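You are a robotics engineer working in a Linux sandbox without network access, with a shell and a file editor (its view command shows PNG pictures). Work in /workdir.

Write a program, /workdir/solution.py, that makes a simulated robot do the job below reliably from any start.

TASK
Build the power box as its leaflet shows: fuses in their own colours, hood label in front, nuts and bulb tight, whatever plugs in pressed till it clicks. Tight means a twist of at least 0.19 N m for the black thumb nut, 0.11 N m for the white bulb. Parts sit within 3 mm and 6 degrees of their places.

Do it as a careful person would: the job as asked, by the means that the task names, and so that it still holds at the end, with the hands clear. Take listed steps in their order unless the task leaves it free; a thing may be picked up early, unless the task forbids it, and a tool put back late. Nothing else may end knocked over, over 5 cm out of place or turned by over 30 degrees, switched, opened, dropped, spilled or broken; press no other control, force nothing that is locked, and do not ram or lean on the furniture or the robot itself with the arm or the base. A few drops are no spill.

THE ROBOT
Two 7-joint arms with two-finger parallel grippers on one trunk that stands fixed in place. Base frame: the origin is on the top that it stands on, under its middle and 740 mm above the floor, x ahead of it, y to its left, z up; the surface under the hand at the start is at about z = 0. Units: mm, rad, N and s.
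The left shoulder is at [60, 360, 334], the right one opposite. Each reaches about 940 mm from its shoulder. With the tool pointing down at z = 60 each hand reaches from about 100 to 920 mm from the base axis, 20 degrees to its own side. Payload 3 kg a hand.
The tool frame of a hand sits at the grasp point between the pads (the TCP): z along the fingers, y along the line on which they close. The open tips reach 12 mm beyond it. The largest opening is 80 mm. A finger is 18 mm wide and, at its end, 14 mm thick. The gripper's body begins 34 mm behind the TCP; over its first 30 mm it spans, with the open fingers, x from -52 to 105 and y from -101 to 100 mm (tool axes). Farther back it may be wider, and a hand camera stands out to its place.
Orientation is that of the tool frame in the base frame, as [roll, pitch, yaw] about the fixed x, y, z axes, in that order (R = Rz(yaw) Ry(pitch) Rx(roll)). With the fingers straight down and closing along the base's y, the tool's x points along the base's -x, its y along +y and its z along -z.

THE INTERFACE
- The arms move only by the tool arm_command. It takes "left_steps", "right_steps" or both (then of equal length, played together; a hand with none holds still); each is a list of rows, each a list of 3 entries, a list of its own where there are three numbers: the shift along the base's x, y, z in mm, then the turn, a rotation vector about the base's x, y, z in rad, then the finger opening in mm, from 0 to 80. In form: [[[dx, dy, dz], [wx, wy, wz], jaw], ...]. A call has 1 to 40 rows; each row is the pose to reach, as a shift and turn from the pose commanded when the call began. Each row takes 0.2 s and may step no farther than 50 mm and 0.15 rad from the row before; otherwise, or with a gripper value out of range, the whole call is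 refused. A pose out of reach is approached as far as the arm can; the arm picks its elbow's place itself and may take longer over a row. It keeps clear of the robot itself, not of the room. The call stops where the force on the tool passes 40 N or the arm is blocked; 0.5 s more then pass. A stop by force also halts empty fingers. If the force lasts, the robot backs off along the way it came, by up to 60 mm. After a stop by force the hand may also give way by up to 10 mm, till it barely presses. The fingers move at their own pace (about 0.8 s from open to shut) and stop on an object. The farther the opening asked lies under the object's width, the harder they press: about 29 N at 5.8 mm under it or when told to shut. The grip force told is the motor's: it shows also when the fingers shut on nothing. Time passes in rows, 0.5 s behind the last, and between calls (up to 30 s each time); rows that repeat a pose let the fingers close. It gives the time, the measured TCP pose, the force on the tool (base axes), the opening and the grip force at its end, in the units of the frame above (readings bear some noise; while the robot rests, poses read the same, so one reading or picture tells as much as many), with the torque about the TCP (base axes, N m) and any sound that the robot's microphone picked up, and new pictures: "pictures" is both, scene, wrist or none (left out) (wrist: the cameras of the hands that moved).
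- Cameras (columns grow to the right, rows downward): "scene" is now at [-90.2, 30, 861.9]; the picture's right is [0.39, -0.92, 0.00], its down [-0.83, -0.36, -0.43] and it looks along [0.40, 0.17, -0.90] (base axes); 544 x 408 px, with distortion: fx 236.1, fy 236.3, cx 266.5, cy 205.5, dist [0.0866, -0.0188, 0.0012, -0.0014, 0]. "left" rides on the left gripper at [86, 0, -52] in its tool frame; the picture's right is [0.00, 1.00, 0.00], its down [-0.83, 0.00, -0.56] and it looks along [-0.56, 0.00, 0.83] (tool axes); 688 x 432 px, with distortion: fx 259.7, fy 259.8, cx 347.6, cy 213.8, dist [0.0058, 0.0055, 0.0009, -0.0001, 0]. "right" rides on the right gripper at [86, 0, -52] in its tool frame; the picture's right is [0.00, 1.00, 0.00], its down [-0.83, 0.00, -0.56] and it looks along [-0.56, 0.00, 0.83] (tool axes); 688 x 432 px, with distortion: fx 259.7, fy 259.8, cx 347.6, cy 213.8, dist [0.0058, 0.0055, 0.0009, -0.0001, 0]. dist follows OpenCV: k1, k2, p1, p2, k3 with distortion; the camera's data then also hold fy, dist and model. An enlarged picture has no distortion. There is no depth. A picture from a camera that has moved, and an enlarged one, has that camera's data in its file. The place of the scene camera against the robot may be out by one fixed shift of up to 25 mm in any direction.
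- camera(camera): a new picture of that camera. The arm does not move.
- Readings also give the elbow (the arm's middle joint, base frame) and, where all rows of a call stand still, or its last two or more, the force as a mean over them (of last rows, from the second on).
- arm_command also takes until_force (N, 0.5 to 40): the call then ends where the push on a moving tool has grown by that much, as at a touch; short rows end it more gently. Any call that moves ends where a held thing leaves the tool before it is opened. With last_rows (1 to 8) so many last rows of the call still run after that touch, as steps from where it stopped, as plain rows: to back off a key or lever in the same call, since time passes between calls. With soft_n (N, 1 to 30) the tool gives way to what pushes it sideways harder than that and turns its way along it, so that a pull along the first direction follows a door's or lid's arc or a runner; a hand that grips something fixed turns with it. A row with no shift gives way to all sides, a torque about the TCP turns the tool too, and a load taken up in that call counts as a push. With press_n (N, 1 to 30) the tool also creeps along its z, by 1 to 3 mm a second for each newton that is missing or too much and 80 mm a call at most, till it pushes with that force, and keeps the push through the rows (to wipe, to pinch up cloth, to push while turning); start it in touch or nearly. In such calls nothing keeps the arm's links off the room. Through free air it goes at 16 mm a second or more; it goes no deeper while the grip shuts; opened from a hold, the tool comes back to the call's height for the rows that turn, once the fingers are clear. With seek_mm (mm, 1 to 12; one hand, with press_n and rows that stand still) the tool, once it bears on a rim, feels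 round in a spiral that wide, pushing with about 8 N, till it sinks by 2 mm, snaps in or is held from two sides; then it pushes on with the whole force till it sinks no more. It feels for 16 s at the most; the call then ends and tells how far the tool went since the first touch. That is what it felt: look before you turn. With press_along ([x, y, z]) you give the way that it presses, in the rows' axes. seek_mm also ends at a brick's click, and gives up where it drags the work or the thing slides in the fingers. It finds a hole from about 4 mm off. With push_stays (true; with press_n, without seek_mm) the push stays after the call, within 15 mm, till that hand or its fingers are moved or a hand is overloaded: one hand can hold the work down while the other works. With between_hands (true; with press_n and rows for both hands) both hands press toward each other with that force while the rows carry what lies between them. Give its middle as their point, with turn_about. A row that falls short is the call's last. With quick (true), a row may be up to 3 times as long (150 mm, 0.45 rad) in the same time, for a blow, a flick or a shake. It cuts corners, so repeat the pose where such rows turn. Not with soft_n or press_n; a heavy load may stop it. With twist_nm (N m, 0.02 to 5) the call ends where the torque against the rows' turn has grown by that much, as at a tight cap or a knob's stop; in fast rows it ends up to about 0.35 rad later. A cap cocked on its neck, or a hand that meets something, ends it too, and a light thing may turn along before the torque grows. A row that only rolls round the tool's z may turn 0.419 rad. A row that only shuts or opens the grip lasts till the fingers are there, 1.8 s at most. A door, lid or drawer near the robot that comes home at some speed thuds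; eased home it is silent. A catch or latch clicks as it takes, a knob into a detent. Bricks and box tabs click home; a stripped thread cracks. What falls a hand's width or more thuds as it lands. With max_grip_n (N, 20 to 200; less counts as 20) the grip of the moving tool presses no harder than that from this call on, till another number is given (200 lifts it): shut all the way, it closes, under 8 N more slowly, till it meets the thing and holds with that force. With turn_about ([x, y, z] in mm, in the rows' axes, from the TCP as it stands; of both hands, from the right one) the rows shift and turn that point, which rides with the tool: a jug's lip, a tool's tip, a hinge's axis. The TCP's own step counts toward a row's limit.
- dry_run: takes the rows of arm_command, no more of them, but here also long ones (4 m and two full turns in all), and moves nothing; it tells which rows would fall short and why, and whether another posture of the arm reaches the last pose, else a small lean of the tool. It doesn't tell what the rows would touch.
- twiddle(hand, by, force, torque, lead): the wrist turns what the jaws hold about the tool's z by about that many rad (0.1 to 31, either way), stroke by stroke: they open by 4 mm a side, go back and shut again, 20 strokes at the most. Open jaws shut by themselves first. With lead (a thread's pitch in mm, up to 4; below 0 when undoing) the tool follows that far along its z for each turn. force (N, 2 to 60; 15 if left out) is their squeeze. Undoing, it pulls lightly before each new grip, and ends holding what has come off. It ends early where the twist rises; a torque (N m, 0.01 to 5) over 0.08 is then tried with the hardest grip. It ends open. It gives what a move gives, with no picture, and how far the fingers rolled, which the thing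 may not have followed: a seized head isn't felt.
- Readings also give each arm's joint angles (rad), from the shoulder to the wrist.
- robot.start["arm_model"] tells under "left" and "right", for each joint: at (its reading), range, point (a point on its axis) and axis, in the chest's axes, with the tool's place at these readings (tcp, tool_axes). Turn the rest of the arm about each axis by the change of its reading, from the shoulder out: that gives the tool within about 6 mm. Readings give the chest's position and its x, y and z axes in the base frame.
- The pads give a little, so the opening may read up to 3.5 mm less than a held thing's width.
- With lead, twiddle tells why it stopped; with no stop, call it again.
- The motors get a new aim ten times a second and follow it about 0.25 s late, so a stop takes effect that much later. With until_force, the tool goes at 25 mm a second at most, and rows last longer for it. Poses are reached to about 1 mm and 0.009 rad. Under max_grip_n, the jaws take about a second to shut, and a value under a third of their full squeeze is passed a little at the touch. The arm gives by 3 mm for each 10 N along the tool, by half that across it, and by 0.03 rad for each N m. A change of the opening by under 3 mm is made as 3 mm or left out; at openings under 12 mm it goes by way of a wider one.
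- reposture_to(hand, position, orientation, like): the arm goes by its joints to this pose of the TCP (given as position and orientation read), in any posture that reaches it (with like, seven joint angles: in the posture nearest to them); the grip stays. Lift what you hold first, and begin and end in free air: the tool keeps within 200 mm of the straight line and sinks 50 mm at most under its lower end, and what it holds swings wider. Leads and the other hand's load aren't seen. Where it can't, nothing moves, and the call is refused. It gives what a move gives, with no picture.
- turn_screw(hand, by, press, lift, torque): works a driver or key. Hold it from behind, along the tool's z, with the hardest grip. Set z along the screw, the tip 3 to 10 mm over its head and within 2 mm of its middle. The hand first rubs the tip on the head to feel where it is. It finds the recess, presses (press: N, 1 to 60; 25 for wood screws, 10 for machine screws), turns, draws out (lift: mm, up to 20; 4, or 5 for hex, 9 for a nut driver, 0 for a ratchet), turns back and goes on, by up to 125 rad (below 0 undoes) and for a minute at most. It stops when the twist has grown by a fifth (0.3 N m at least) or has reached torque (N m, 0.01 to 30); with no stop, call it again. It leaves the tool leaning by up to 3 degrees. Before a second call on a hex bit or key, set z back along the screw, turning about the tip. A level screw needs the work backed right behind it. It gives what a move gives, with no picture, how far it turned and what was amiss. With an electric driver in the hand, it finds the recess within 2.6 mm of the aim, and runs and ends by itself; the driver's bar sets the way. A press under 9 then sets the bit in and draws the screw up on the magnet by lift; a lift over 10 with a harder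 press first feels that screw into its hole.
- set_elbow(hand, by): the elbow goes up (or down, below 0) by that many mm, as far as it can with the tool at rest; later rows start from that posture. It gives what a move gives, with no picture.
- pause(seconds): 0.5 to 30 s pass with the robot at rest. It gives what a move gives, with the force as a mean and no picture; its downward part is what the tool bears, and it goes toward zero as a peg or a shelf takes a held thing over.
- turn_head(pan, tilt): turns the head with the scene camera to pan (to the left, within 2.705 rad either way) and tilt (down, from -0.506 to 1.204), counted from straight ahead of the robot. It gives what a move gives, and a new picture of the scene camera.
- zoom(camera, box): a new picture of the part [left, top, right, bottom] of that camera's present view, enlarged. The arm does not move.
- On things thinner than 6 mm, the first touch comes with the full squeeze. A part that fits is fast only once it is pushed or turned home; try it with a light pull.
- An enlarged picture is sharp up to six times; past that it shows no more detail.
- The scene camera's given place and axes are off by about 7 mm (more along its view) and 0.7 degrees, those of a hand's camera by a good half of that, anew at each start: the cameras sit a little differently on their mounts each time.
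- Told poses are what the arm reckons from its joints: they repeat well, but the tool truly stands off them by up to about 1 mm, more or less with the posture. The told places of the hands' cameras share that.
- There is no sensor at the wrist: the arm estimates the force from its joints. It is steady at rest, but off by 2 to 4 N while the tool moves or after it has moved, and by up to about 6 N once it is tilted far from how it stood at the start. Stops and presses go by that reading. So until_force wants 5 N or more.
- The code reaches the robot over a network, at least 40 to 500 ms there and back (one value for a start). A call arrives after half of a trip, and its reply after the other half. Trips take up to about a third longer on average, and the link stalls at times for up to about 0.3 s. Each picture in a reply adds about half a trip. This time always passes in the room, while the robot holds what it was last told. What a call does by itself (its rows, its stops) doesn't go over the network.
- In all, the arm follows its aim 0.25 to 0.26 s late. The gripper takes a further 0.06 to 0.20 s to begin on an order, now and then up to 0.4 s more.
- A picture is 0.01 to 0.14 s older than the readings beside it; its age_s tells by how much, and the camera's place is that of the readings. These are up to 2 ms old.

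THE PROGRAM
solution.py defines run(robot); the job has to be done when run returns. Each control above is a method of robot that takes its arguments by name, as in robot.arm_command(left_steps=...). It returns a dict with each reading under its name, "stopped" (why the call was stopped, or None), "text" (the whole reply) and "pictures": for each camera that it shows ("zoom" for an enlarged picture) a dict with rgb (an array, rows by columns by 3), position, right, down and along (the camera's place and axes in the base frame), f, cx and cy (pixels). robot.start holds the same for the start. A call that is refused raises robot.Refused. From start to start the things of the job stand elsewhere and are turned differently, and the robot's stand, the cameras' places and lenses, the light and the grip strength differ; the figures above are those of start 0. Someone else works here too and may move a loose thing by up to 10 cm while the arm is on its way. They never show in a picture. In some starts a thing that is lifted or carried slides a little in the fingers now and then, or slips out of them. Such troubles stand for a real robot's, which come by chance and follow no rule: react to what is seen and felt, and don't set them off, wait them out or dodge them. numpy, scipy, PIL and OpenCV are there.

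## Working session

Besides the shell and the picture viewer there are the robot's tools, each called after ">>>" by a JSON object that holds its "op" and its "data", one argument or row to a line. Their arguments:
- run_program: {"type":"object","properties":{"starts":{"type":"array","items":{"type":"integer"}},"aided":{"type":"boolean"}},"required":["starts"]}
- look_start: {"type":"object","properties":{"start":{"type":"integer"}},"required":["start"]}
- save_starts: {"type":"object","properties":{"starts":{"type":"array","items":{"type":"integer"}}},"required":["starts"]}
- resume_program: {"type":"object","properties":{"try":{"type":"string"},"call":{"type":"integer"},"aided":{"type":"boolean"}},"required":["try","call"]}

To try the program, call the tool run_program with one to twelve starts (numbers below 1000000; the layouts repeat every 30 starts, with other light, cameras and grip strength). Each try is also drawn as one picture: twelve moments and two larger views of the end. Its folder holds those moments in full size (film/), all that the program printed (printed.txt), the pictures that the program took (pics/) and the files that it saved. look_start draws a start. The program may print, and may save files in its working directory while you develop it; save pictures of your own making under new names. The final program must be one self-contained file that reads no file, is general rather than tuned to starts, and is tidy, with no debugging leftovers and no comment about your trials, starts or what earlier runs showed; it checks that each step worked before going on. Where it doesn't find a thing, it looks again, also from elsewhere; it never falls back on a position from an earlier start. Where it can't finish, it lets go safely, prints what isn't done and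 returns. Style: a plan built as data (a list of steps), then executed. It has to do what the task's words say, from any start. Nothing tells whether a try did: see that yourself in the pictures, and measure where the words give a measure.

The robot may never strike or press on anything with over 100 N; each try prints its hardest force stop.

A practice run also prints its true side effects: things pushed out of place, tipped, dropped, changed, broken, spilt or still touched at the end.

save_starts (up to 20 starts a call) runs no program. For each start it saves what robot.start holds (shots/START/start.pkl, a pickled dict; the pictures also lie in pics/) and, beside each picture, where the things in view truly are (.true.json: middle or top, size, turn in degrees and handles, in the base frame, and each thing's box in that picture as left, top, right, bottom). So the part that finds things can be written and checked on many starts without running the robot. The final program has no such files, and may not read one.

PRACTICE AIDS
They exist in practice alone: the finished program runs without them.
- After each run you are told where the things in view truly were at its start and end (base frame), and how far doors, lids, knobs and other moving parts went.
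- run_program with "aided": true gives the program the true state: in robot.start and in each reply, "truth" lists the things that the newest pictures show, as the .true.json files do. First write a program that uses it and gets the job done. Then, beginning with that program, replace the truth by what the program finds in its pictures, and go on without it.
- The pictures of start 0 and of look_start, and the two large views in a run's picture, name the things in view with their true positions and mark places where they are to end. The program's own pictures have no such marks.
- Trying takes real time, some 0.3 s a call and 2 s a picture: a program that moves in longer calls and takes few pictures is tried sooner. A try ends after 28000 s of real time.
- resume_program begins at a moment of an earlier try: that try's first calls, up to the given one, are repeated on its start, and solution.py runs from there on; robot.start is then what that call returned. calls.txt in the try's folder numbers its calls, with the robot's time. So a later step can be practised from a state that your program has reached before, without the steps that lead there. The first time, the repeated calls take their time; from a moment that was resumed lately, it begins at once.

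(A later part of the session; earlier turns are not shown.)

```bash
cd /workdir; cat src/80_bench.py src/85_lookout.py; cat dev/harness.py
```

```text
# ---------------------------------------------------------------------------
# The bench: what stands where, and getting about in it
# ---------------------------------------------------------------------------

@dataclass(eq=False)
class Thing:
    """A thing on its own, in a hand or built into another thing; `local` is its frame within that carrier's.

    `ghosts` are poses at which it was expected in vain, `searches` counts how often it wasn't found anywhere."""
    kind: Kind
    local: Frame
    carrier: object = None
    lost: bool = False
    ghosts: list = field(default_factory=list)
    searches: int = 0

    @property
    def frame(self):
        return self.carrier.frame @ self.local if self.carrier else self.local

    @property
    def middle(self):
        return self.frame(self.kind.middle)

    @property
    def corners(self):
        return self.frame(self.kind.shape.corners)

    @property
    def top(self):
        return np.r_[self.middle[:2], self.corners[:, 2].max()]

    @property
    def height_doubt(self):
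        return RESTING if usualness(self.kind, self.frame) >= 0 else 1.5

    def put(self, frame, carrier=None):
        self.local, self.carrier, self.lost = (carrier.frame.inv @ frame if carrier else frame), carrier, False

    def lose(self, last):
        self.local, self.carrier, self.lost = last, None, True

    def is_near(self, other, mm):
        return other is not self and np.linalg.norm(other.middle - self.middle) < self.kind.radius + other.kind.radius + mm

    def bears(self, other):
        return not other.carrier and self.kind.shape.gaps(self.frame.inv(other.frame.p[None]))[0] < 0


def surroundings(outline):
    """The wall behind the table and the benches beside it."""
    (_, right), (far, left) = np.sort(outline, 0)[1:3]
    return Kind("surroundings", [block(far + 195, 0, 400, 2000, 0, 1500, None),
                                 *(block(400, y, 1100, 800, 0, 280, None) for y in (right - 500, left + 500))], None)


class Bench:
    """Both arms and all things, and the ways between them."""

    def __init__(self, robot):
        readings = dict(robot.start)
        self.arms = [Arm(robot, readings, side) for side in ("left", "right")]
        self.things, self.fixtures, self.reliefs = [], [MOUNTS], {}

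    def other(self, arm):
        return self.arms[arm is self.arms[0]]

    def first(self, kind):
        return next(thing for thing in self.things if thing.kind is kind)

    def relief(self, without=None):
        """The relief of all that isn't in a hand; it is made anew only when something has moved."""
        items = [(t.kind, t.frame) for t in self.things if t is not without and t.carrier not in self.arms]
        key = len(self.fixtures), *(frame.p.tobytes() for _, frame in items)
        if key not in self.reliefs:
            self.reliefs = {**dict(list(self.reliefs.items())[-1:]), key: Relief([(kind, Frame()) for kind in self.fixtures] + items)}
        return self.reliefs[key]

    def room(self, arm, without=None, standing=False):
        """The obstacles for one arm, with the other one parked or where it is standing."""
        other = self.other(arm)
        return Room(self.relief(without), [*TRUNK, *other.rods(other.q if standing else other.parking)])

    def rooms(self, without):
        return {arm: self.room(arm, without) for arm in self.arms}

    def cargo(self, arm):
        return arm.load.local(arm.load.kind.skin) if arm.load else np.zeros((1, 3))

    def ways(self, arm, tools, prices, jaw, without=None, rise=0):
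        """The ways to those of the tool poses that are clear and within reach, by their index."""
        room, (places, axes) = self.room(arm, without), stacked(tools)
        costs = np.where(room.over(placed(self.cargo(arm), places, axes), 4, 4), prices, np.inf)
        return ways_to(arm, room, places, axes, jaw, costs + room.crowding(places, axes, jaw), rise)

    def travel(self, way, rise=0):
        """Brings the tool to `rise` mm above a way's pose: up into the open, across by the joints, and down."""
        arm, goal = way.arm, way.tool.raised(rise)
        jaw = arm.jaw if arm.load else way.jaw
        (q,), (reached,) = arm.chain.solve(*stacked([goal]), way.q[None], 15, relax=False)
        route = reached and find_route(arm.chain, self.room(arm, standing=True), arm.q, q, max(arm.opening, jaw), self.cargo(arm))
        if not route:
            if arm.tool.p[2] < 250:
                arm.glide(arm.tool.raised(40))
            raise arm.failure(goal, "there is no clear way")
        up, swings, down = route
        try:
            arm.follow(up)
            for posture in swings:
                arm.swing(posture)
            if abs(jaw - arm.jaw) > 1:
                arm.set_jaw(jaw)
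            arm.follow(down[1:-1])
        except Setback as setback:
            arm.failures.append(goal)
            if isinstance(setback, Balk):
                self.back_off(arm)
            raise
        arm.move(goal)

    def go(self, way, rise=0):
        """Travels, with the other arm out of the way."""
        idle = self.other(way.arm)
        if not idle.parked:
            try:
                self.travel(Way(0, idle, idle.chain.pose(idle.parking), idle.parking, idle.jaw))
            except Setback:
                raise way.arm.failure(way.tool, "the other arm can't make room") from None
            idle.parked = True
        self.travel(way, rise)

    def back_off(self, arm):
        """Moves the tool a little toward the open."""
        path = climb(arm.chain, self.room(arm, standing=True), arm.q, arm.opening, self.cargo(arm))
        arm.follow(arm.chain.forward(path)[0][1:3])


# ---------------------------------------------------------------------------
# Keeping track of things
# ---------------------------------------------------------------------------

LARGE_THINGS = [HOOD, CHASSIS, LEAFLET]
SMALL_THINGS = [PLATE, RACK, *[CELL] * len(WELLS), BULB, STAND, RELAY, BOARD, PLUG, RED_FUSE, BLUE_FUSE, NUT, NUT]
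LIKELY = 0.33

# Where to look when a thing isn't near its last place: the point on the table and the camera's height.
OUTLOOKS = [((420, 290), 590), ((420, -290), 590), ((170, 0), 400), ((400, 620), 400), ((400, -620), 400), ((560, 0), 400)]


class Lookout(Bench):
    """A bench that finds its things in the hand cameras' pictures."""

    def __init__(self, robot):
        super().__init__(robot)
        self.outline, self.table_colours = None, {}

    def spots(self, margin, spacing=6):
        """Places on the table, at least `margin` from its edges."""
        grid = np.mgrid[-60:900:spacing, -1000:1000:spacing].reshape(2, -1).T
        return grid[within(self.outline, grid, margin)]

    def survey(self):
        """Looks over the whole table with both cameras and finds everything on it."""
        for arm in self.arms:
            arm.glide(arm.tool.shifted((-20, 0, 400 - arm.tool.p[2])))
        tints = [self.first_look(arm, np.array([*point, height])) for arm, (point, height) in zip(self.arms, OUTLOOKS)]
        self.outline = table_outline(tints)
        self.fixtures, self.things = [MOUNTS, surroundings(self.outline)], []
        for kind in LARGE_THINGS + SMALL_THINGS:
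            find = search(kind, tints, self.spots(60 if kind in LARGE_THINGS else 15), [(t.kind.shape, t.frame) for t in self.things])
            self.things.append(Thing(kind, find.frame, lost=find.likeness < LIKELY))
            for t in tints:
                t.explain(kind.solids if find.likeness > LIKELY else [], find.frame)
                if kind is LARGE_THINGS[-1]:
                    t.confine(self.outline)
        self.things = [t for t in self.things if t.kind.grips or t.kind in LARGE_THINGS or not t.lost]
        for arm in self.arms:
            arm.choose_parking(self.first(CHASSIS).corners)

    def first_look(self, arm, eye):
        """Finds how an arm's camera sits, and takes its view of the table."""
        for shift in (0, 40, -40):
            tool = arm.facing(eye + shift * X, eye * (1, 1, 0), 0)
            self.travel(self.ways(arm, [tool], 0, 80)[0])
            if arm.calibrate():
                break
        view = arm.panorama(3)
        self.table_colours[arm] = table_colour(view)
        return self.tints(arm, view, None)

    def tints(self, arm, view, sought):
        """The colours in a view that the known things don't account for, apart from the one that is sought."""
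        tints = Tints(view, self.table_colours[arm])
        if sought and not sought.lost:
            tints.reserve(sought.corners)
        tints.explain(MOUNTS.solids + COLUMNS, Frame())
        if sought:
            for thing in self.things:
                if sought not in (thing, thing.carrier) and not thing.lost:
                    tints.explain(thing.kind.solids, thing.frame)
            tints.confine(self.outline)
        return tints

    def screens(self, thing):
        """The things that may hide part of this one."""
        return [(t.kind.shape, t.frame) for t in self.things if t.is_near(thing, 150) and not t.lost]

    def fit(self, thing, views, cov):
        return fit_edges([(thing.kind.shape, view) for view in views], thing.frame, cov, self.screens(thing))

    def refit(self, thing, views, *covs):
        """Corrects a thing's pose, with the first doubt that lets it fit about as well as any; tells whether it does."""
        fits = [self.fit(thing, views, cov) for cov in covs]
        fit = next(fit for fit in fits if fit.support > max(other.support for other in fits) - 0.06)
        if fit.support > 0.4:
            thing.put(fit.frame, thing.carrier)
        return fit.support > 0.4

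    def is_credible(self, thing, find, caution=0):
        """Whether a find looks enough like the thing, and doesn't float."""
        skin = find.frame(thing.kind.skin)
        return find.likeness > LIKELY + caution and (skin[:, 2] - self.relief(thing).heights(skin, 9)).min() < 12

    def check_neighbours(self, arm, thing, view):
        """Corrects the poses of the things around one; any that is gone is lost, with all that stood in it."""
        for other in self.things:
            cov = doubt((3, 3, 1), (0.3, 0.3, 1 + 60 / other.kind.radius))
            if not other.is_near(thing, 30) or other.carrier or other.lost or other.kind is LEAFLET or self.refit(other, [view], cov):
                continue
            fit = self.fit(other, [arm.look(other.corners)], cov)
            if fit.support < 0.15 and fit.shown > 40:
                for gone in [other, *filter(other.bears, self.things)]:
                    gone.lose(gone.frame)
                raise Setback(f"the {other.kind.name} isn't where it was")

    def examine(self, arm, thing):
        """Makes sure from near by that a thing lies as was thought, and corrects its pose and its neighbours'."""
        kind, view = thing.kind, arm.look(thing.corners, 50)
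        self.check_neighbours(arm, thing, view)
        spots = np.mgrid[-30:31:5, -30:31:5].reshape(2, -1).T + thing.middle[:2]
        tints, screens = [self.tints(arm, view, thing)], self.screens(thing)
        cov = doubt((3, 3, thing.height_doubt), (1, 1, 1 + 60 / kind.radius), pivot=thing.middle - thing.frame.p)
        thought = settled(kind, thing.frame, tints, screens)
        bonus = 0.02 + usualness(kind, kind.resting(0, 0, thought.R)) - usualness(kind, thought)
        find = search(kind, tints, spots, screens, [(thought, cov, bonus)], 1)
        if kind.subtle and kind.alike(thing.frame, kind.twin_of(find.frame), 12, 15):
            find.frame = kind.twin_of(find.frame)
        as_thought = kind.alike(thing.frame, find.frame, 12, 15)
        if kind.radius > 60:
            found = as_thought and find.support > 0.55 - 0.1 * len(thing.ghosts)
        else:
            found = self.is_credible(thing, find, 0.1) or as_thought and (find.likeness > LIKELY or find.support > 0.5)
        if not found:
            thing.ghosts.append(thing.frame)
            thing.lose(thing.frame)
            raise Setback(f"the {kind.name} isn't where it was")
        thing.put(kind.nearest(find.frame, thing.frame))
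        if not as_thought:
            raise Setback(f"the {kind.name} lies otherwise than was thought")
        return view

    def tell_from_twin(self, thing, view):
        """Looks from very near whether a thing is the other way round than was thought."""
        thought = self.fit(thing, [view], doubt(1, 1))
        twin = fit_edges([(thing.kind.shape, view)], thing.kind.twin_of(thought.frame), doubt(0.4, 0.4), self.screens(thing))
        if twin.support > thought.support + 0.04:
            thing.put(thing.kind.twin_of(thing.frame))
            raise Setback(f"the {thing.kind.name} is turned otherwise than was thought")

    def overlook(self, point, height, tried):
        """Takes a camera to a new place over a point of the table; returns its arm."""
        target, ways = np.array([*point, 0]), []
        eyes = [target + (dx, dy, height) for dx, dy in itertools.product((0, -130, 130), repeat=2)]
        prices = [np.linalg.norm((eye - target)[:2]) / 100 + 5 * any(np.linalg.norm(eye - other) < 100 for other in tried) for eye in eyes]
        for arm in [arm for arm in self.arms if arm.load] or self.arms:
            tools = [arm.facing(eye, target, bearing) for eye in eyes for bearing in range(0, 360, 45)]
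            ways += self.ways(arm, tools, np.repeat(prices, 8) + 2 * arm.parked, arm.jaw).values()
        way = easiest(ways)
        if way:
            self.go(way)
            tried.append(way.tool(way.arm.camera.p))
        return way and way.arm

    def relocate(self, thing):
        """Looks for a lost thing, first around its last place and then all over the table."""
        kind, last, tried = thing.kind, thing.middle[:2], []
        spots = self.spots(15)
        near = spots[np.linalg.norm(spots - last, axis=1) < 200]
        outlooks = sorted(OUTLOOKS, key=lambda outlook: np.linalg.norm(outlook[0] - last) - outlook[1])
        for (point, height), region in [*[((last, 260 + kind.radius), near)] * 2, *((outlook, spots) for outlook in outlooks)]:
            arm = len(region) and self.overlook(point, height, tried)
            if not arm:
                continue
            tints = self.tints(arm, arm.panorama(2 if height < 500 else 3), thing)
            for ghost in thing.ghosts[:-1]:
                tints.explain(kind.solids, ghost)
            others = [(t.kind.shape, t.frame) for t in self.things if thing not in (t, t.carrier) and not t.lost]
            find = search(kind, [tints], region, others)
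            if self.is_credible(thing, find):
                return thing.put(find.frame)
        thing.ghosts, thing.searches = [], thing.searches + 1
        raise Setback(f"the {kind.name} is nowhere to be seen")
"""development harness: logs calls, saves / restores state"""
from tr import *
import warnings; warnings.filterwarnings('ignore',message='Gimbal')
import resource, core, time, gzip, copyreg, io, builtins, traceback
KN={k.name:k for k in vars(core).values() if isinstance(k,Kind)}
D=np.array([1,1,1,57.3,57.3,57.3])
class Spy:
    def __init__(s,robot,n0=0):
        s._r=robot; s.n=n0; s.start=robot.start; s.Refused=robot.Refused; s.log=open('log.txt','w',buffering=1); G['spy']=s
    def __getattr__(s,name):
        f=getattr(s._r,name)
        def call(**k):
            s.n+=1
            a={x:(y if 'steps' not in x else '%dx(%.1f %.1f %.1f r%.1f j%.0f)'%(len(y),*y[-1][0],57.3*np.linalg.norm(y[-1][1]),y[-1][2])) for x,y in k.items() if x not in('like','orientation','position','press_along')}
            try: r=f(**k)
            except s.Refused as e: s.n-=1; log(s.n,name[:6],k.get('hand'),np.round(k.get('position',0)),'REFUSED',str(e)[:60]); raise
            side=k.get('hand') or ('left' if 'left_steps' in k else 'right')
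            if name!='zoom' and side+'_position' in r:
                known=('time_s','left_','right_','chest','head ','left joints','right joints','stops so far')
                rest=['touch' if 'changed by as much' in l else l for l in r['text'].split('\n') if l and not l.startswith(known)]
                log(s.n,name[:6],side[0],' '.join(str(y) if 'steps' in x else f'{x}={y:.3g}' for x,y in a.items() if x!='hand'),'-> t',r['time_s'],*r[side+'_position'],'F',*r[side+'_contact_force'],'w',r[side+'_gripper_width'],r[side+'_grip_force'],*rest,
                    'Tz',r[side+'_wrist_torque'][2],*(['q',*r[side+'_joint angles']] if name=='reposture_to' else []))
            return r
        return call
G={}
def log(*a):
    if 'spy' in G: print(*a,file=G['spy'].log)
    elif G.get('echo'): print(*a)
class Pk(pickle.Pickler):
    def persistent_id(s,o):
        if isinstance(o,Kind) and o.name in KN: return o.name
        if isinstance(o,Spy): return 'spy'
        if isinstance(o,Relief): return 'rgb'
        if isinstance(o,np.ndarray) and o.ndim==3 and o.dtype==np.uint8: return 'rgb'
class Un(pickle.Unpickler):
    def persistent_load(s,p): return G.get('spy') if p=='spy' else None if p=='rgb' else KN[p]
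def save(b,name):
    with gzip.open(f'state_{name}.pkl','wb',1) as f: Pk(f).dump((G['spy'].n,b))
    log('== state',name,'call',G['spy'].n)
def restore(robot,path):
    spy=Spy(robot) if robot else None; n,b=Un(gzip.open(path)).load()
    if spy: spy.n=n
    b.reliefs={}; b.__dict__.setdefault('expected',10)
    for a in b.arms:
        if not hasattr(a,'parking'):
            a.choose_parking(b.first(CHASSIS).corners); a.parked&=a.parking[0]==-2.2
    if robot: b.arms[0].readings.update({k:v for k,v in robot.start.items() if k.startswith(('left_','right_'))})
    return b
def snap(view,items,label):
    if 'spy' in G: os.makedirs('s',exist_ok=True); cv2.imwrite('s%04d_%s.jpg'%(G['spy'].n,label.replace(' ','')),draw(view,items),[1,85])
def wrap(cls,name):
    def deco(g):
        f=getattr(cls,name); setattr(cls,name,lambda *a,**k:g(f,*a,**k))
    return deco
def keep(name,obj):
    if 'spy' in G and G.get('keep'):
        with gzip.open('k%04d_%s.pkl'%(G['spy'].n,name.replace(' ','')),'wb',1) as f: pickle.dump(obj,f)
@wrap(Lookout,'refit')
def _(f,b,t,views,*covs):
    old=t.frame; G['fits']=[]; ok=f(b,t,views,*covs); who=sys._getframe(2).f_code.co_name
    log('   fit',who,t.kind.name,' '.join('%.2f'%x.support for x in G['fits']),'n%d'%G['fits'][0].shown,np.round(np.r_[t.frame(t.kind.middle)-old(t.kind.middle),old.step_to(t.frame)[3:]*57.3],1),'' if ok else 'FAILED')
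    if who!='examine': snap(views[-1],[(t.kind.shape,t.frame if ok else G['fits'][-1].frame)],who+'_'+t.kind.name)
    return ok
@wrap(Lookout,'fit')
def _(f,*a):
    r=f(*a); G.setdefault('fits',[]).append(r); return r
_search=core.search
def search_(kind,tints,spots,others,expected=(),rounds=3):
    top=not G.get('in'); G['in']=True
    try: r=_search(kind,tints,spots,others,expected,rounds)
    finally: G['in']=not top
    if top:
        log('   search',kind.name,'%.2f'%r.likeness,'s%.2f'%r.support,'bonus',r.bonus,r.frame, np.round(expected[0][0].step_to(kind.nearest(r.frame,expected[0][0]))*D,1) if expected else '')
        if len(tints)==1: snap(tints[0].view,[(kind.shape,r.frame)],'search_'+kind.name)
    return r
core.search=search_
@wrap(Lookout,'examine')
def _(f,b,arm,t):
    if 'spy' in G:
        with gzip.open('ex_%04d.pkl'%G['spy'].n,'wb',1) as o: Pk(o).dump((G['spy'].n,b))
        log('   examine',arm.side,b.things.index(t))
    return f(b,arm,t)
for cls,names in ((Handler,'take set_down put_aside touch free hand_over pass_on'),(Builder,'deliver screw find_again'),(Lookout,'relocate')):
    for name in names.split():
        @wrap(cls,name)
        def _(f,b,*a,name=name):
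            log('--',name,*['%s cost %.1f jaw %.0f %s'%(x.arm.side,x.cost,x.jaw,x.tool) if isinstance(x,Way) else '%s %s'%(x.kind.name,x.frame) if isinstance(x,Thing) else '' for x in a],'cpu %.0f'%time.process_time()); return f(b,*a)
@wrap(Builder,'advance')
def _(f,b,step):
    if 'spy' in G: save(b,'%04d'%G['spy'].n)
    try: return f(b,step)
    except Setback as e: log('!! SETBACK',e); raise
def finish(b,stop=len(PLAN)):
    t0=time.time()
    try:
        while len(b.built)<stop and b.carry_out(PLAN[len(b.built)]): log('==== done',PLAN[len(b.built)-1].name)
    except Exception: traceback.print_exc(limit=-4); log(traceback.format_exc())
    b.let_go(); print('built',len(b.built),'calls',G['spy'].n,'cpu %.0f'%time.process_time(),'MB',resource.getrusage(0).ru_maxrss//1024)
def whole(robot,stop=len(PLAN)):
    b=Builder(Spy(robot)); b.survey(); finish(b,stop)
def resume(robot,path,stop=len(PLAN)): finish(restore(robot,path),stop)
```

```bash
cd /workdir; cat src/40_parts.py src/50_search.py
```

```text
# ---------------------------------------------------------------------------
# The gripper, in its tool frame
# ---------------------------------------------------------------------------

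def slab(x, y, z):
    """A level rectangle between two pairs of bounds."""
    return ring(np.mean(x), np.mean(y), z, np.ptp(x), np.ptp(y))


def loft(*rings):
    return Solid(rings, None, edges=False)


FINGER = Shape([loft(slab((-8.8, 9), (0, 15), -6.4), slab((-8.8, 9), (0, 14.2), 9.5), slab((-7, 7), (0, 13), 11.3)),
                loft(slab((-10.4, 10.4), (15, 24), -21.3), slab((-9, 9), (8, 15.4), -6.4)),
                loft(slab((-11.4, 11.4), (11.5, 26.5), -36), slab((-11.4, 11.4), (11.5, 26), -22))])
PALM = Shape([loft(slab((-32, 32), (-101, 101), -110), slab((-32, 32), (-101, 101), -85),
                   slab((-21, 21), (-101, 101), -60), slab((-14, 14), (-100, 100), -34)),
              loft(slab((-52, -28), (-16, 16), -84), slab((-52, -28), (-16, 16), -46)),
              loft(slab((73, 110), (-16, 16), -87), slab((73, 110), (-16, 16), -47)),
              loft(slab((28, 82), (-12, 12), -100), slab((28, 82), (-12, 12), -70)),
              lathe(0, 0, [(46, -200), (46, -110)], None, 12, edges=False)])
HAND_BALLS = np.array([*((0, y, z, 21) for y in (-80, -40, 0, 40, 80) for z in (-53, -93)), (91, 0, -65, 15),
                       (57, 0, -86, 19), (-27, 0, -62, 28), *((0, 0, z, 44) for z in (-138, -195, -245)),
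                       (0, 29, 6, 8), (0, -29, 6, 8), (0, 34, -28, 12), (0, -34, -28, 12)])
FINGER_SKIN, PALM_SKIN = FINGER.skin(4), PALM.skin(11)
PAD = np.array([(x, 0, z) for x in np.arange(-8.5, 9) for z in np.arange(-6, 11.3)])
FINGER_EDGES = np.array([
    [(9.0, 9.37, 9.1), (9.11, 9.32, -6.4)], [(8.05, 0.59, 9.77), (8.98, 14.2, 9.36)],
    [(8.98, 14.2, 9.36), (9.14, 14.25, -6.38)], [(9.12, 7.94, -6.42), (-7.87, 7.97, -6.38)],
    [(-7.87, 7.97, -6.38), (-7.94, 0.29, -6.15)], [(9.12, 7.94, -6.42), (10.52, 16.61, -21.57)],
    [(9.14, 15.41, -6.13), (10.41, 24.06, -21.03)], [(11.39, 11.62, -23.57), (10.88, 15.91, -23.32)]])


def finger_frames(opening):
    return [flat(0, opening / 2), flat(0, -opening / 2, yaw=180)]


def finger_lines(opening):
    one = FINGER_EDGES + Y * opening / 2
    return Lines(*np.concatenate([one, one * (1, -1, 1)]).transpose(1, 0, 2))


# ---------------------------------------------------------------------------
# The parts; each frame sits under the middle of the part as it stands when built in
# ---------------------------------------------------------------------------

ROUND = 24
DEPTHS = (0, 4, 8, 11, 13, 15, 17)


@dataclass(frozen=True)
class Grip:
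    """The pads close across `width`, along the bearing `across` of the part.

    `height` is where they hold it from straight above, `slanted` where they may hold it at a slant, and
    `depths` how far back from those places they may stay. On a ball they may also be rolled."""
    across: float
    width: float
    height: float
    slanted: tuple = ()
    depths: tuple = (0, 4, 8)
    rolls: tuple = (0,)


@dataclass(eq=False)
class Kind:
    """`symmetry` counts the like poses in a full turn about z; `lying` lists the other ways to rest on a table;
    `perch` is how high it stands in its holder, and a `shaky` one is better put down lying.
    After the turn `twin` it looks nearly the same; if that is `subtle`, it shows only from very near."""
    name: str
    solids: list
    colour: str
    symmetry: int = 1
    grips: tuple = ()
    lying: tuple = ()
    perch: float = 0
    shaky: bool = False
    twin: np.ndarray = None
    subtle: bool = False

    @cached_property
    def radius(self):
        return np.linalg.norm(np.ptp(np.vstack([s.rings.reshape(-1, 3) for s in self.solids]), axis=0)) / 2

    @cached_property
    def shape(self):
        return Shape(self.solids, np.clip(self.radius / 40, 0.7, 2.5))

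    @cached_property
    def middle(self):
        return (self.shape.corners.min(0) + self.shape.corners.max(0)) / 2

    @cached_property
    def skin(self):
        return self.shape.skin(np.clip(self.radius / 8, 5, 12))

    @cached_property
    def spins(self):
        return [flat(0, 0, yaw=360 * k / self.symmetry) for k in range(self.symmetry)]

    @cached_property
    def holds(self):
        """The ways to hold it from straight above, and all ways to hold it."""
        return [Holds(self, list(possible_holds(self, slanted))) for slanted in (False, True)]

    @cached_property
    def paint(self):
        """Points on the bare coloured faces: their places, normals and indices into COLOURS."""
        patches = []
        for index, solid in enumerate(self.solids):
            if solid.colour in COLOURS:
                points, normals = solid.surface(min(self.radius / 7, 15))
                bare = self.shape.gaps(points + 0.4 * normals) > 0
                for mark in (s for s in self.solids[index + 1:] if s.mark):
                    planes = mark.faces()[2]
                    bare &= ((points - 0.5 * normals) @ planes[:, :3].T > planes[:, 3]).any(1)
                patches.append(np.c_[points, normals, np.full(len(points), list(COLOURS).index(solid.colour))][bare])
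        patches = np.vstack(patches)
        return patches[:, :3], patches[:, 3:6], patches[:, 6].astype(int)

    @cached_property
    def heart(self):
        """The middle of the faces in its main colour."""
        return self.paint[0][self.paint[2] == list(COLOURS).index(self.colour)].mean(0)

    def plain(self, frame):
        """The like pose of a round part that has its x level and its y rising; any other part's as it is."""
        if self.symmetry != ROUND or abs(frame.R[2, 2]) > 0.9999:
            return frame
        return frame @ flat(0, 0, yaw=np.degrees(np.arctan2(-frame.R[2, 0], frame.R[2, 1])))

    def nearest(self, frame, other):
        """Of the poses that are like `frame`, the one that is turned least from the other."""
        R, pitch = frame.R.T @ other.R, 360 / self.symmetry
        yaw = np.degrees(np.arctan2(R[1, 0] - R[0, 1], R[0, 0] + R[1, 1]))
        return frame @ flat(0, 0, yaw=yaw if self.symmetry == ROUND else pitch * round(yaw / pitch))

    def alike(self, a, b, mm, degrees=12):
        """Whether two poses of the part differ by less than this, at its middle."""
        return (a @ Frame(self.middle)).is_near(self.nearest(b, a) @ Frame(self.middle), mm, degrees)

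    def twin_of(self, frame):
        return frame @ Frame(self.middle, self.twin) @ Frame(-self.middle)

    def lowest(self, frame):
        return frame(self.shape.corners)[:, 2].min()

    def resting(self, x, y, R, level=0.0):
        """The part turned by R, with its middle over (x, y) and its lowest point on the level."""
        return Frame((*((x, y) - (R @ self.middle)[:2]), level - (self.shape.corners @ R[2]).min()), R)


def both(make):
    return [make(side) for side in (-1, 1)]


def fuse(colour):
    return Kind(f"{colour} fuse", [
        block(0, 0, 29, 9, 12, 34, colour, 1), *both(lambda s: block(8.5 * s, 0, 7.8, 1.5, 0, 12, "mirror")),
        *both(lambda s: slot(8.5 * s, 0, 4, 2.4, 34, "mirror"))], colour, 2,
        (Grip(90, 9, 27, (23,)), Grip(0, 29, 27, (17, 22, 27), DEPTHS)), (about(X, 90), about(Y, 90)), 8, True)


WELLS = [(x, y) for x in (-80, -40, 0) for y in (-26, 26)]
STUDS = (-112, 32)
GLOBE = [(22.5 * np.cos(a), 43.5 + 22.5 * np.sin(a)) for a in np.radians(np.arange(-60, 85, 12))]

CHASSIS = Kind("chassis", [
    block(0, 0, 288.2, 143.9, 0, 14, "steel", 3), slot(0, 0, 276.5, 132.5, 22, corner=2), slot(0, 0, 268.2, 124.1, 22),
    *both(lambda s: block(136.2 * s, 0, 4, 131, 14, 22, "dark", edges=False)),
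    *both(lambda s: block(0, 64.1 * s, 275, 4, 14, 22, "dark", edges=False)),
    block(-40, 0, 120, 94, 14, 32, "dark", 3), *(circle(x, y, 16.6, 32) for x, y in WELLS),
    *(lathe(x, 0, [(6.9, 14), (6.9, 81.5)], "dark") for x in STUDS),
    *(lathe(x, 0, [(3, 81.5), (3, 99), (2.8, 100.5)], "steel") for x in STUDS),
    block(78, -42, 36, 18, 14, 30, "red", 2), block(78, 42, 36, 18, 14, 30, "blue", 2),
    *(slot(78 + x, y, 8.9, 2.5, 30) for x in (-8.5, 8.5) for y in (-42, 42)),
    block(78, 0, 32.1, 32.1, 14, 30, "white", 2), *(slot(78 + x, y, 7.1, 2.5, 30) for x in (-8, 8) for y in (-8, 8)),
    block(119.1, 0, 11.4, 57, 14, 29.8, "dark"), slot(119.1, 0, 2.5, 48.6, 29.8)], "dark", twin=about(Z, 180))
CELL = Kind("cell", [
    lathe(0, 0, [(16, 0), (16, 65.3), (15.3, 66)], "blue"), circle(0, 0, 13.5, 66, "red"),
    lathe(0, 0, [(6.5, 66), (6.5, 68)], "steel")], "blue", ROUND, (Grip(0, 32, 61, (56, 45, 33), (0, 4)),),
    (about(X, 90), about(X, 180)), twin=about(X, 180))
RED_FUSE, BLUE_FUSE = fuse("red"), fuse("blue")
RELAY = Kind("relay", [
    block(0, 0, 28, 28, 12, 38.5, "yellow", 1),
    *(block(x, y, 6.3, 1.5, 0, 12, "mirror") for x in (-8, 8) for y in (-8, 8))], "yellow", 2,
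    (Grip(90, 28, 32, (27,)), Grip(0, 28, 32, (27,)), Grip(90, 28, 39)), (about(X, 90), about(Y, 90)),
    twin=about(Z, 90), subtle=True)
BOARD = Kind("charger board", [
    block(0, 0, 1.8, 47.5, 0, 58, "green"), block(0, 0, 9.6, 35.6, 36.4, 56.8, "mirror"),
    *both(lambda s: slot(3 * s, 0, 3.6, 35.6, 56.8, "white", edges=False))], "white", 2,
    (Grip(0, 9.6, 51, (47,)), Grip(90, 47.5, 51, (45, 35, 53), DEPTHS), Grip(0, 9.6, 56)),
    (about(Y, 84), about(X, 90)), 5, True)
PLATE = Kind("contact plate", [
    block(0, 0, 168, 80, 0, 6, "orange", 10), block(0, 0, 59, 13, 6, 18, "dark", 1),
    *both(lambda s: circle(72 * s, 0, 3.5, 6)), *both(lambda s: slot(0, 26 * s, 108, 14, 6))], "orange", 2,
    (Grip(90, 13, 19, (21,), (0, 2)), Grip(0, 59, 19, (21,), (0, 2))))
NUT = Kind("thumb nut", [
    lathe(0, 0, [(12.4, 3.5), (12.4, 15)], "dark"), circle(0, 0, 3.1, 15),
    lathe(0, 0, [(7, 0), (7, 3.5)], "dark")], "dark", ROUND, (Grip(0, 25, 15, (9,), DEPTHS),),
    (about(X, 90), about(X, 180)), twin=about(X, 180))
HOOD = Kind("hood", [
    block(0, 0, 283.4, 139.6, 0, 105, "orange"), block(0, 0, 69.5, 14, 122.5, 135, "dark", 1),
    *both(lambda s: block(30 * s, 0, 9, 12, 105, 122.5, "dark", edges=False)),
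    lathe(-92, 0, [(14, 105), (14, 124.5)], "white"), circle(-92, 0, 9, 124.5),
    lathe(92, 0, [(13, 105), (13, 121.5)], "dark"), circle(92, 0, 7.5, 121.5)], "orange", 1,
    (Grip(90, 14, 130, (129,), (0, 4)), Grip(0, 69.5, 130, (129,), (0, 4))), perch=14, twin=about(Z, 180))
PLUG = Kind("plug", [
    lathe(0, 0, [(4.75, 0), (4.75, 13)], "red"), lathe(0, 0, [(12, 13), (12, 19)], "red"),
    lathe(0, 0, [(7.3, 19), (7.3, 26.5)], "red"),
    lathe(0, 0, [(11.5, 26.5), (12.8, 28), (12.8, 40.3), (11.3, 42)], "red")], "red", ROUND,
    (Grip(0, 25.5, 36, (33, 29)),), (about(X, 86), about(X, 180)), 6, True, about(X, 180))
BULB = Kind("bulb", [
    lathe(0, 0, [(6, 0), (6, 14)], "mirror"), lathe(0, 0, [(9, 14), (11, 24)], "white"), lathe(0, 0, GLOBE, "white")],
    "white", ROUND, (Grip(0, 45, 46, (43.5,), (2,), (0, -25, 25, -50, 50)),), (about(X, 68),), 6, True)
RACK = Kind("rack", [
    block(0, 0, 280, 70, 0, 20, "wood", 3), slot(10, 0, 24, 20, 20), circle(110, 0, 5.1, 20),
    *(slot(x, 0, 26, 2.7, 20) for x in (-110, -50)), slot(60, 0, 2.7, 49.5, 20)], "wood")
STAND = Kind("bulb stand", [lathe(0, 0, [(30, 0), (30, 22)], "wood"), circle(0, 0, 7, 22)], "wood", ROUND)
LEAFLET = Kind("leaflet", [
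    Solid([slab((0.571 * z, 190 - 0.11 * z), (-211, 211), z) for z in np.linspace(0, 266, 12)], "card", edges=False),
    slot(0, 0, 306, 422, 0, "print").at(Frame((76, 0, 133), about(Y, -60.3)))], "print")
MOUNTS = Kind("robot's feet", [
    lathe(0, 0, [(53, 0), (53, 48)], "steel", edges=False), block(-20, 0, 156, 62, 0, 102, "steel", edges=False),
    *both(lambda s: block(18, 360 * s, 226, 190, 0, 18, "steel", 40, edges=False)),
    *both(lambda s: block(25, 360 * s, 210, 150, 0, 70, "steel", 50, edges=False))], "steel")
COLUMNS = [*both(lambda s: lathe(60, 360 * s, [(70, 0), (70, 300)], "steel")), block(-20, 0, 80, 50, 100, 400, "steel")]

# The robot's fixed bodies as rods (end, end, radius), with the berth that it gives them.
TRUNK = [((3, 0, 100), (-175, 0, 860), 21), ((-60, 0, 75), (10, 0, 75), 38), ((0, 0, 0), (0, 0, 20), 62),
         *both(lambda s: ((59, 360 * s, 0), (59, 360 * s, 102), 112)),
         *both(lambda s: ((60, 360 * s, 140), (60, 360 * s, 334), 68))]


# ---------------------------------------------------------------------------
# Finding things
# ---------------------------------------------------------------------------

RESTING = 0.35


def table_colour(view):
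    """The colour of the table in a view of most of it."""
    pixels = view.project(np.mgrid[0:550:10, -400:400:10, 0:1].reshape(3, -1).T)
    columns, rows = pixels[view.inside(pixels)].astype(int).T
    return np.median(view.rgb[rows, columns], 0)


def suitabilities(rgb, table):
    """How well pixels suit each of COLOURS, judged against the table's colour."""
    def suitability(bounds):
        inside = [np.minimum(f - low, high - f) / soft for f, (low, high), soft in zip(features, bounds, (0.04, 0.04, 0.12))]
        return np.clip(np.minimum.reduce(inside), -1, 1)

    logs = np.log((rgb + np.float32(8)) / np.float32(table + 8))
    features = logs[..., 0] - logs[..., 1], logs[..., 2] - logs[..., 1], logs.max(-1)
    maps, black = {colour: suitability(bounds) for colour, bounds in COLOURS.items()}, suitability(BLACK)
    for colour, also in (("dark", black), ("green", np.minimum(black, 0.4)), ("print", np.minimum(-maps["table"], 0.15))):
        maps[colour] = np.maximum(maps[colour], also)
    return list(maps.values())


class Tints:
    """How well each pixel of a view suits each of COLOURS, from -1 to 1; 0 where the fingers are in the way."""

    TAKEN = -0.3

    def __init__(self, view, table):
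        self.view, self.reserved = view, np.zeros(view.rgb.shape[:2], bool)
        self.maps, smooth = np.zeros((len(COLOURS), *view.rgb.shape[:2]), np.float16), cv2.GaussianBlur(view.rgb, (3, 3), 0)
        for top in range(0, len(smooth), 64):
            self.maps[:, top:top + 64] = suitabilities(smooth[top:top + 64], table)
        self.maps[:, view.rgb.max(-1) == 0] = 0
        for shape, frame in view.screens:
            for solid in shape.solids:
                self.maps[(slice(None), *self.cover(frame(solid.rings), 1.5))] = 0

    def of(self, colour):
        return self.maps[list(COLOURS).index(colour)]

    def cover(self, corners, margin):
        """Rows and columns of the pixels on a convex body, or up to `margin` mm beside it."""
        points = self.view.before(corners.reshape(-1, 3))
        if len(points) == 0:
            return np.zeros((2, 0), int)
        hull = cv2.convexHull(np.round(self.view.project(points)).astype(np.int32))
        mask = np.zeros(self.maps.shape[1:], np.uint8)
        cv2.fillConvexPoly(mask, hull, 1)
        cv2.polylines(mask, [hull], True, 1, 1 + int(2 * margin * self.view.focal[0] / max(self.view.depth(points).mean(), 50)))
        x, y, wide, high = cv2.boundingRect(mask)
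        rows, columns = np.nonzero(mask[y:y + high, x:x + wide])
        return rows + y, columns + x

    def reserve(self, corners):
        """Keeps the pixels on a body in the search, whatever lies around it."""
        self.reserved[tuple(self.cover(corners, 3))] = True

    def explain(self, solids, frame):
        """Takes the pixels that these solids account for out of the search for other things."""
        for solid in (s for s in solids if s.colour):
            rows, columns = self.cover(frame(solid.rings), 8 if solid.colour == "card" else 3)
            own = ~self.reserved[rows, columns]
            if solid.colour in COLOURS:
                own &= self.of(solid.colour)[rows, columns] > -0.9
            rows, columns = rows[own], columns[own]
            self.maps[:, rows, columns] = np.where(self.maps[:, rows, columns] == 0, 0, self.TAKEN)

    def confine(self, outline):
        """Takes all that lies beyond the table out of the search."""
        inside = np.zeros(self.maps.shape[1:], bool)
        inside[tuple(self.cover(np.c_[outline, np.zeros(4)], 0))] = True
        self.maps[:, ~inside] = np.minimum(self.maps[:, ~inside], 0)

    def at(self, colours, points):
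        pixels = self.view.project(points) + 0.5
        inside = self.view.inside(pixels)
        pixels = np.where(inside[..., None], pixels, 0).astype(int)
        return self.maps[colours, pixels[..., 1], pixels[..., 0]] * inside

    def around(self, colour, points, radius):
        """The mean suitability for a colour within about `radius` mm of each point."""
        shrink = max(1, round(radius * self.view.focal[0] / self.view.depth(points).mean() / 2))
        small = cv2.resize(np.maximum(np.float32(self.of(colour)), 0), None, fx=1 / shrink, fy=1 / shrink,
                           interpolation=cv2.INTER_AREA)
        pixels = self.view.project(points)
        columns, rows = np.clip(pixels / shrink, 0, np.array(small.shape[::-1]) - 1).astype(int).T
        return cv2.GaussianBlur(small, (0, 0), 1.2)[rows, columns] * self.view.inside(pixels)

    def agreement(self, kind, places, axes):
        """For many poses of a kind: the area that shows in its colours less that which doesn't, and all that shows."""
        points, normals, colours = kind.paint
        points = placed(points, places, axes)
        rays = self.view.frame.p - points
        facing = np.maximum(0, np.einsum("npi,npi->np", rays, normals @ axes.transpose(0, 2, 1)))
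        facing *= self.view.frame.p[2] ** 2 * np.einsum("npi,npi->np", rays, rays) ** -1.5
        values = self.at(colours, points)
        return (facing * values).sum(1), (facing * (values != 0)).sum(1)


def table_outline(tints):
    """The table's corners, from where its colour shows."""
    grid = np.mgrid[-150:900:10, -1100:1100:10, 0:1][..., 0].transpose(1, 2, 0)
    shows = np.any([t.at(0, grid) > 0 for t in tints], 0)
    labels, count = ndimage.label(ndimage.binary_dilation(ndimage.binary_opening(shows, iterations=2)))
    sizes = np.bincount(labels[labels > 0])
    return cv2.boxPoints(cv2.minAreaRect(grid[sizes[labels] > 0.08 * sizes.max()][:, :2].astype(np.float32)))


def within(outline, points, margin=0):
    """Which points lie inside a rectangle by at least the margin."""
    sides = outline[[1, 3]] - outline[0]
    along = (points[..., :2] - outline[0]) @ unit(sides).T
    return ((along > margin) & (along < np.linalg.norm(sides, axis=1) - margin)).all(-1)


def peaks(kind, tints, spots, heights, count):
    """The points over the spots, at these heights, around which a kind's main colour shows most."""
    grid = np.vstack([np.c_[spots, np.full(len(spots), z)] for z in heights])
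    heat = sum(t.around(kind.colour, grid, kind.radius / 3) for t in tints)
    for _ in range(count):
        best = grid[heat.argmax()]
        heat[np.linalg.norm((grid - best) * (1, 1, 0.5), axis=1) < 0.7 * kind.radius] = -np.inf
        yield best


def colour_pose(kind, tints, hearts, turns, levels):
    """The pose that covers a kind's colours best, sought from each of the places with each of the turns.

    With `levels` it only turns about the vertical, and its lowest point stays between those two heights."""
    def best_of(hearts, axes):
        places = hearts - axes @ kind.heart
        low = (axes[..., 2, :] @ kind.skin.T).min(-1) + places[..., 2]
        lift = (np.clip(low, *(levels or (0, np.inf))) - low)[..., None] * Z
        scores = sum(t.agreement(kind, (places + lift).reshape(-1, 3), axes.reshape(-1, 3, 3))[0] for t in tints)
        best = np.arange(len(low)), scores.reshape(low.shape).argmax(1)
        return (hearts + lift)[best], axes[best], scores.reshape(low.shape)[best]

    hearts, axes = np.broadcast_arrays(np.array(hearts)[:, None, :, None], np.array(turns))
    hearts, axes, scores = best_of(hearts[..., 0], axes)
    rng, free = np.random.default_rng(0), (0, 0, 1) if levels else (1, 1, 1)
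    for size, keep in zip(np.geomspace(2, 0.06, 14), (12, 8, 6, 4, 3, 3, 2, 2, 2, 2, 2, 2, 2, 2)):
        top = np.argsort(-scores)[:keep]
        steps = rng.normal(size=(len(top), 50, 6)) * np.linspace(0, size, 50)[:, None]
        spins = Rotation.from_rotvec(steps[..., 3:].reshape(-1, 3) * free * 0.3).as_matrix().reshape(len(top), 50, 3, 3)
        hearts, axes, scores = best_of(hearts[top, None] + steps[..., :3] * kind.radius / 4, spins @ axes[top, None])
    best = scores.argmax()
    return Frame(hearts[best] - axes[best] @ kind.heart, axes[best])


def quarter_turns(kind, tints, pose):
    """The pose, and those of its quarter turns about the vertical that the colours can't tell from it."""
    heart, kept = pose(kind.heart), []
    poses = [Frame(heart, about(Z, yaw)) @ pose.shifted(-heart) for yaw in (0, 180, 90, 270)]
    areas = sum(t.agreement(kind, *stacked(poses))[0] for t in tints)
    for turned, area in zip(poses, areas):
        if not kept or (area > 0.7 * areas[0] and not any(kind.alike(turned, other, 7) for other in kept)):
            kept.append(kind.plain(turned))
    return kept


def settled(kind, pose, tints, others):
    """An upright pose, slid along the line of sight until it stands on the table or in a holder that is near."""
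    held = any(shape.gaps(frame.inv([(*pose.p[:2], 5)]))[0] < 0 for shape, frame in others)
    sight, drop = pose(kind.middle) - np.mean([t.view.frame.p for t in tints], 0), pose.p[2] - kind.perch * held
    return pose.shifted(-sight * drop / sight[2]) if pose.R[2, 2] > 0.99 and abs(drop) < kind.perch + 2 else pose


def lain(kind, pose):
    """A pose that is nearly one of lying on the table, made exactly so; any other is only kept from sinking in."""
    for R, spin in itertools.product(kind.lying, kind.spins[:1 if kind.symmetry == ROUND else None]):
        up = kind.plain(pose).R @ (R @ spin.R)[2]
        if angle_between(up, Z) < 9 and kind.lowest(pose) < 3:
            return kind.resting(*pose(kind.middle)[:2], turn(np.cross(up, Z)) @ pose.R)
    return pose.raised(max(0, -1.5 - kind.lowest(pose)))


def guesses(kind, tints, spots, others):
    """Poses worth a closer look, each with its doubt."""
    shift, everywhere = 2 + kind.radius / 60, []
    for R in (np.eye(3), *kind.lying):
        height, perch = (R @ kind.heart)[2] - kind.lowest(Frame(R=R)), kind.perch * (R[2, 2] == 1)
        turns = [about(Z, yaw) @ R for yaw in np.arange(0, 360, 12)]
        everywhere += turns
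        cov = doubt((shift, shift, RESTING), (0.5 + perch / 6, 0.5 + perch / 6, 1 + 60 * shift / kind.radius))
        pose = colour_pose(kind, tints, list(peaks(kind, tints, spots, [height + perch / 2], 5)), turns, (0, perch))
        for turned in quarter_turns(kind, tints, pose):
            yield settled(kind, turned, tints, others), cov
    if kind.grips:
        hearts = list(peaks(kind, tints, spots, np.arange(10, 125, 14), 4))
        yield kind.plain(colour_pose(kind, tints, hearts, everywhere, None)), doubt(shift, 5)


def usualness(kind, frame):
    """A bonus for standing upright, none for lying in a known way, and a penalty for any other pose."""
    if np.abs(kind.lowest(frame) - (0, kind.perch)).min() > 2:
        return -0.08
    slopes = np.abs(np.arccos(np.clip([R[2, 2] for R in (frame.R, np.eye(3), *kind.lying)], -1, 1)))
    like = np.abs(slopes[1:] - slopes[0]) < 0.09
    return 0.08 if like[0] else 0.0 if like.any() else -0.08


@dataclass
class Find:
    """A pose, how much its edges and all of it look like the thing (1 at best), and the edges and area that it explains."""
    frame: Frame
    support: float
    likeness: float
    evidence: np.ndarray
    bonus: float


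def appraise(kind, tints, others, pose, cov, bonus=0.0):
    """Fits a pose to each view by itself, as the cameras don't quite agree."""
    fits = [fit_edges([(kind.shape, t.view)], pose, cov, others) for t in tints]
    area, shown = sum(np.ravel(t.agreement(kind, *stacked([fit.frame]))) for t, fit in zip(tints, fits))
    found, length = np.array([fit.support * fit.shown for fit in fits]) + 1e-6, sum(fit.shown for fit in fits)
    frame = pose.nudged(np.average([pose.step_to(fit.frame) for fit in fits], 0, found))
    support = found.sum() / max(length, 25)
    likeness = 0.5 * support + 0.5 * area / max(shown, 0.12 * len(kind.paint[0]))
    return Find(frame, support, likeness, np.array([found.sum() - 0.3 * length, area]), bonus + usualness(kind, frame))


def likeliest(finds):
    most = 1 + np.abs([find.evidence for find in finds]).max(0)
    return max(finds, key=lambda find: 0.5 * find.likeness + 0.35 * (find.evidence / most).sum() + find.bonus)


def search(kind, tints, spots, others, expected=(), rounds=3):
    """The likeliest find of a kind near the spots; `expected` may hold more guesses."""
    finds = [appraise(kind, tints, others, *guess) for guess in (*expected, *guesses(kind, tints, spots, others))]
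    best = likeliest(finds)
    if kind.twin is not None:
        best = likeliest([*finds, appraise(kind, tints, others, kind.twin_of(best.frame), doubt(1 + kind.radius / 60, 1))])
    if kind.grips and best.support < 0.55:
        best = likeliest([best, appraise(kind, tints, others, best.frame, doubt(4, 5, pivot=best.frame.R @ kind.middle))])
    best.frame = lain(kind, best.frame)
    spots = spots[np.linalg.norm(spots - best.frame(kind.heart)[:2], axis=1) > 40]
    if best.likeness > 0.55 or rounds == 1 or len(spots) == 0:
        return best
    return max(best, search(kind, tints, spots, others, (), rounds - 1), key=lambda find: find.likeness + find.bonus)
```

```bash
cd /workdir; cat dev/tsearch.py dev/t3.py dev/plan1.py; ls runs/042_start138/state_* | tail -3; ls runs/042_start140/state_* | tail -30 | head -5; ls -d runs/0[0-2]*_start*/pano.pkl | head -40; nproc
```

```text
from pano import *
import time
ORDER=[HOOD,CHASSIS,LEAFLET,PLATE,RACK]+[CELL]*6+[BULB,STAND,RELAY,BOARD,PLUG,RED_FUSE,BLUE_FUSE,NUT,NUT]
def go(d,extra=False):
    s=int(d.split('start')[1]); V=panos(d); t0=time.time()
    tints=[Tints(v,table_colour(v)) for v in V]; out=table_outline(tints)
    for t in tints: t.explain(MOUNTS.solids+COLUMNS,Frame())
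    spots=np.mgrid[-60:800:6,-1000:1000:6].reshape(2,-1).T; spots=spots[within(out,spots)]
    found=[]; T=truth(s); txt=[]
    for k in ORDER+([CELL,NUT,PLUG,RED_FUSE,BLUE_FUSE,BULB,BOARD,RELAY,STAND] if extra else []):
        if k is PLATE:
            for t in tints: t.confine(out)
        fd=search(k,tints,spots[within(out,spots,60 if k is LEAFLET else 15)],[(a.shape,b) for a,b in found],rounds=3 if len(found)<len(ORDER) else 1); f,sc=fd.frame,fd.likeness
        if len(found)>=len(ORDER):
            if sc>.3: txt.append('x%s %.2f@%d,%d'%(k.name[:5],sc,*f.p[:2]))
            continue
        found.append((k,f)); os.makedirs('lay',exist_ok=True); pickle.dump((out,[(k.name,f.p,f.R) for k,f in found]),open(f'lay/{s%30}.pkl','wb'))
        for t in tints: t.explain(k.solids,f)
        c=[t for t in T if kind_of(t['name']) is k]; e=''
        if c and not(k is CELL and len(c)<6 and min(np.linalg.norm(t['centre']-f(k.middle)) for t in c)>40):
            t=min(c,key=lambda t:np.linalg.norm(t['centre']-f(k.middle))); d_=np.linalg.norm(t['centre']-f(k.middle)); tl=angle_between(f.R[:,2],Z)
            dy=(f.yaw-t['yaw']+180/k.symmetry)%(360/k.symmetry)-180/k.symmetry if k is not RELAY and k.symmetry<24 and tl<30 else 0
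            if d_>7 or abs(tl-t['tilt'])>7 or abs(dy)>5: e='!(%.0fmm tilt %.0f/%.0f yaw %.0f)'%(d_,tl,t['tilt'],dy)
        txt.append('%s%d%s'%(k.name[:2],100*sc,e)+('@%d,%d,%d'%(*f.p[:2],f.yaw) if k is LEAFLET else ''))
    print(s,'%.0fs'%(time.time()-t0),' '.join(txt),flush=True)
    return V,found
if __name__=='__main__':
    ims=[]
    for d in sys.argv[1:]:
        V,found=go(glob.glob('/workdir/runs/0[0-2]*_start'+d+'/pano.pkl')[-1][:-9],False); ims+=[draw(v,[(k.shape,f) for k,f in found])[50:1150] for v in V]
    if len(sys.argv)<4: mont('v/a.png',2,.45,ims[:4])
from harness import *
b=restore(None,'/workdir/runs/'+sys.argv[1]+'.pkl')
for arm in b.arms:
    room=b.room(arm,standing=True); q=arm.q[None]
    print(arm.side,arm.q,arm.tool,'parked',arm.parked,'load',arm.load and arm.load.kind.name)
    balls=arm.chain.balls(q)[:,3:]; hb=placed(HAND_BALLS[:,:3],*arm.chain.forward(q)[:2])
    for k,rod in enumerate(room.rods):
        r=Room(None,[rod])
        a=[r.berth(balls[:,i:i+1],LINK_RADII[3+i])[0] for i in range(6)]; h=[r.berth(hb[:,i:i+1],HAND_BALLS[i,3])[0] for i in range(len(HAND_BALLS))]
        if min(a+h)<40: print('   rod',k,'arm %d %.1f'%(np.argmin(a),min(a)),'hand',HAND_BALLS[np.argmin(h)],'%.1f'%min(h))
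    print('   over',room.over(arm.chain.balls(q),62,62),'margin',arm.chain.margin(q), 'climb',len(climb(arm.chain,room,arm.q,arm.opening,b.cargo(arm))))
from harness import *
import glob
def show(w): return '%s %.1f z%s jaw%.0f'%(w.arm.side,w.cost,np.round(w.tool.R[:,2],2),w.jaw) if w else None
def meet(b,t,e,goal):
    arm=e.take.arm; hold=t.frame.inv@e.take.tool; holds=Holds(t.kind,[(hold,e.take.jaw,0)]); end=goal(1); t1=time.process_time()
    for c,i,j,leave in itertools.islice(exchanges(holds,np.zeros(1),end,b.other(arm)),3):
        w=b.meeting(arm,(holds.frame(i),end.holds.frame(j)),(holds.jaw[i],end.holds.jaw[j]))
        print('    meet %.1f'%c,np.round(hold.p,1),np.round(end.holds.places[j],1),[show(x) for x in w],w and w[0].tool.p.round(),'cpu %.1f'%(time.process_time()-t1))
def plan(path):
    b=restore(None,path); step=PLAN[len(b.built)]; t0=time.process_time()
    spare=[t for t in b.things if t.kind is step.part and t not in b.built]
    t=spare[0]
    if t.carrier: print(path,'carried',t.carrier); return
    t.put(lain(t.kind,t.frame))
    ends=stops(step.part,t.frame,b.rooms(t)),b.goal(step,t)
    d=best_transfer(*ends); a=b.detour(t,*ends,d.cost) if d.cost>10 else Transfer()
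    t1=time.process_time(); e=best_exchange(ends[0](1),ends[1](1)); print('  across %.1f'%e.cost,show(e.take),show(e.leave),'cpu %.1f'%(time.process_time()-t1))
    if e.take: meet(b,t,e,ends[1])
    print(path.split('/')[-2:],step.name,t.frame,'\n  direct %.1f'%d.cost,show(d.take),show(d.leave),'\n  around %.1f'%a.cost,show(a.take),show(a.leave),'touch',show(b.way_to_touch(t)),'cpu %.1f'%(time.process_time()-t0))
if __name__=='__main__':
    for k in (RED_FUSE,BOARD,NUT,CELL,PLUG,BULB,RELAY,PLATE,HOOD):
        t0=time.process_time(); print(k.name,[len(h.price) for h in k.holds],'%.1f'%(time.process_time()-t0),end='; ')
    print()
    for p in sys.argv[1:]: plan('/workdir/runs/'+p+'.pkl')
runs/042_start138/state_0299.pkl
runs/042_start138/state_0313.pkl
runs/042_start138/state_0321.pkl
runs/042_start140/state_0034.pkl
runs/042_start140/state_0052.pkl
runs/042_start140/state_0067.pkl
runs/042_start140/state_0081.pkl
runs/042_start140/state_0095.pkl
runs/010_start21/pano.pkl
runs/010_start34/pano.pkl
runs/011_start31/pano.pkl
runs/011_start32/pano.pkl
runs/011_start44/pano.pkl
runs/011_start48/pano.pkl
runs/011_start53/pano.pkl
runs/011_start59/pano.pkl
runs/011_start7/pano.pkl
runs/029_start60/pano.pkl
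runs/029_start63/pano.pkl
runs/029_start65/pano.pkl
runs/029_start66/pano.pkl
runs/029_start68/pano.pkl
runs/029_start69/pano.pkl
runs/029_start70/pano.pkl
runs/029_start71/pano.pkl
runs/029_start72/pano.pkl
runs/029_start73/pano.pkl
runs/029_start75/pano.pkl
2
```

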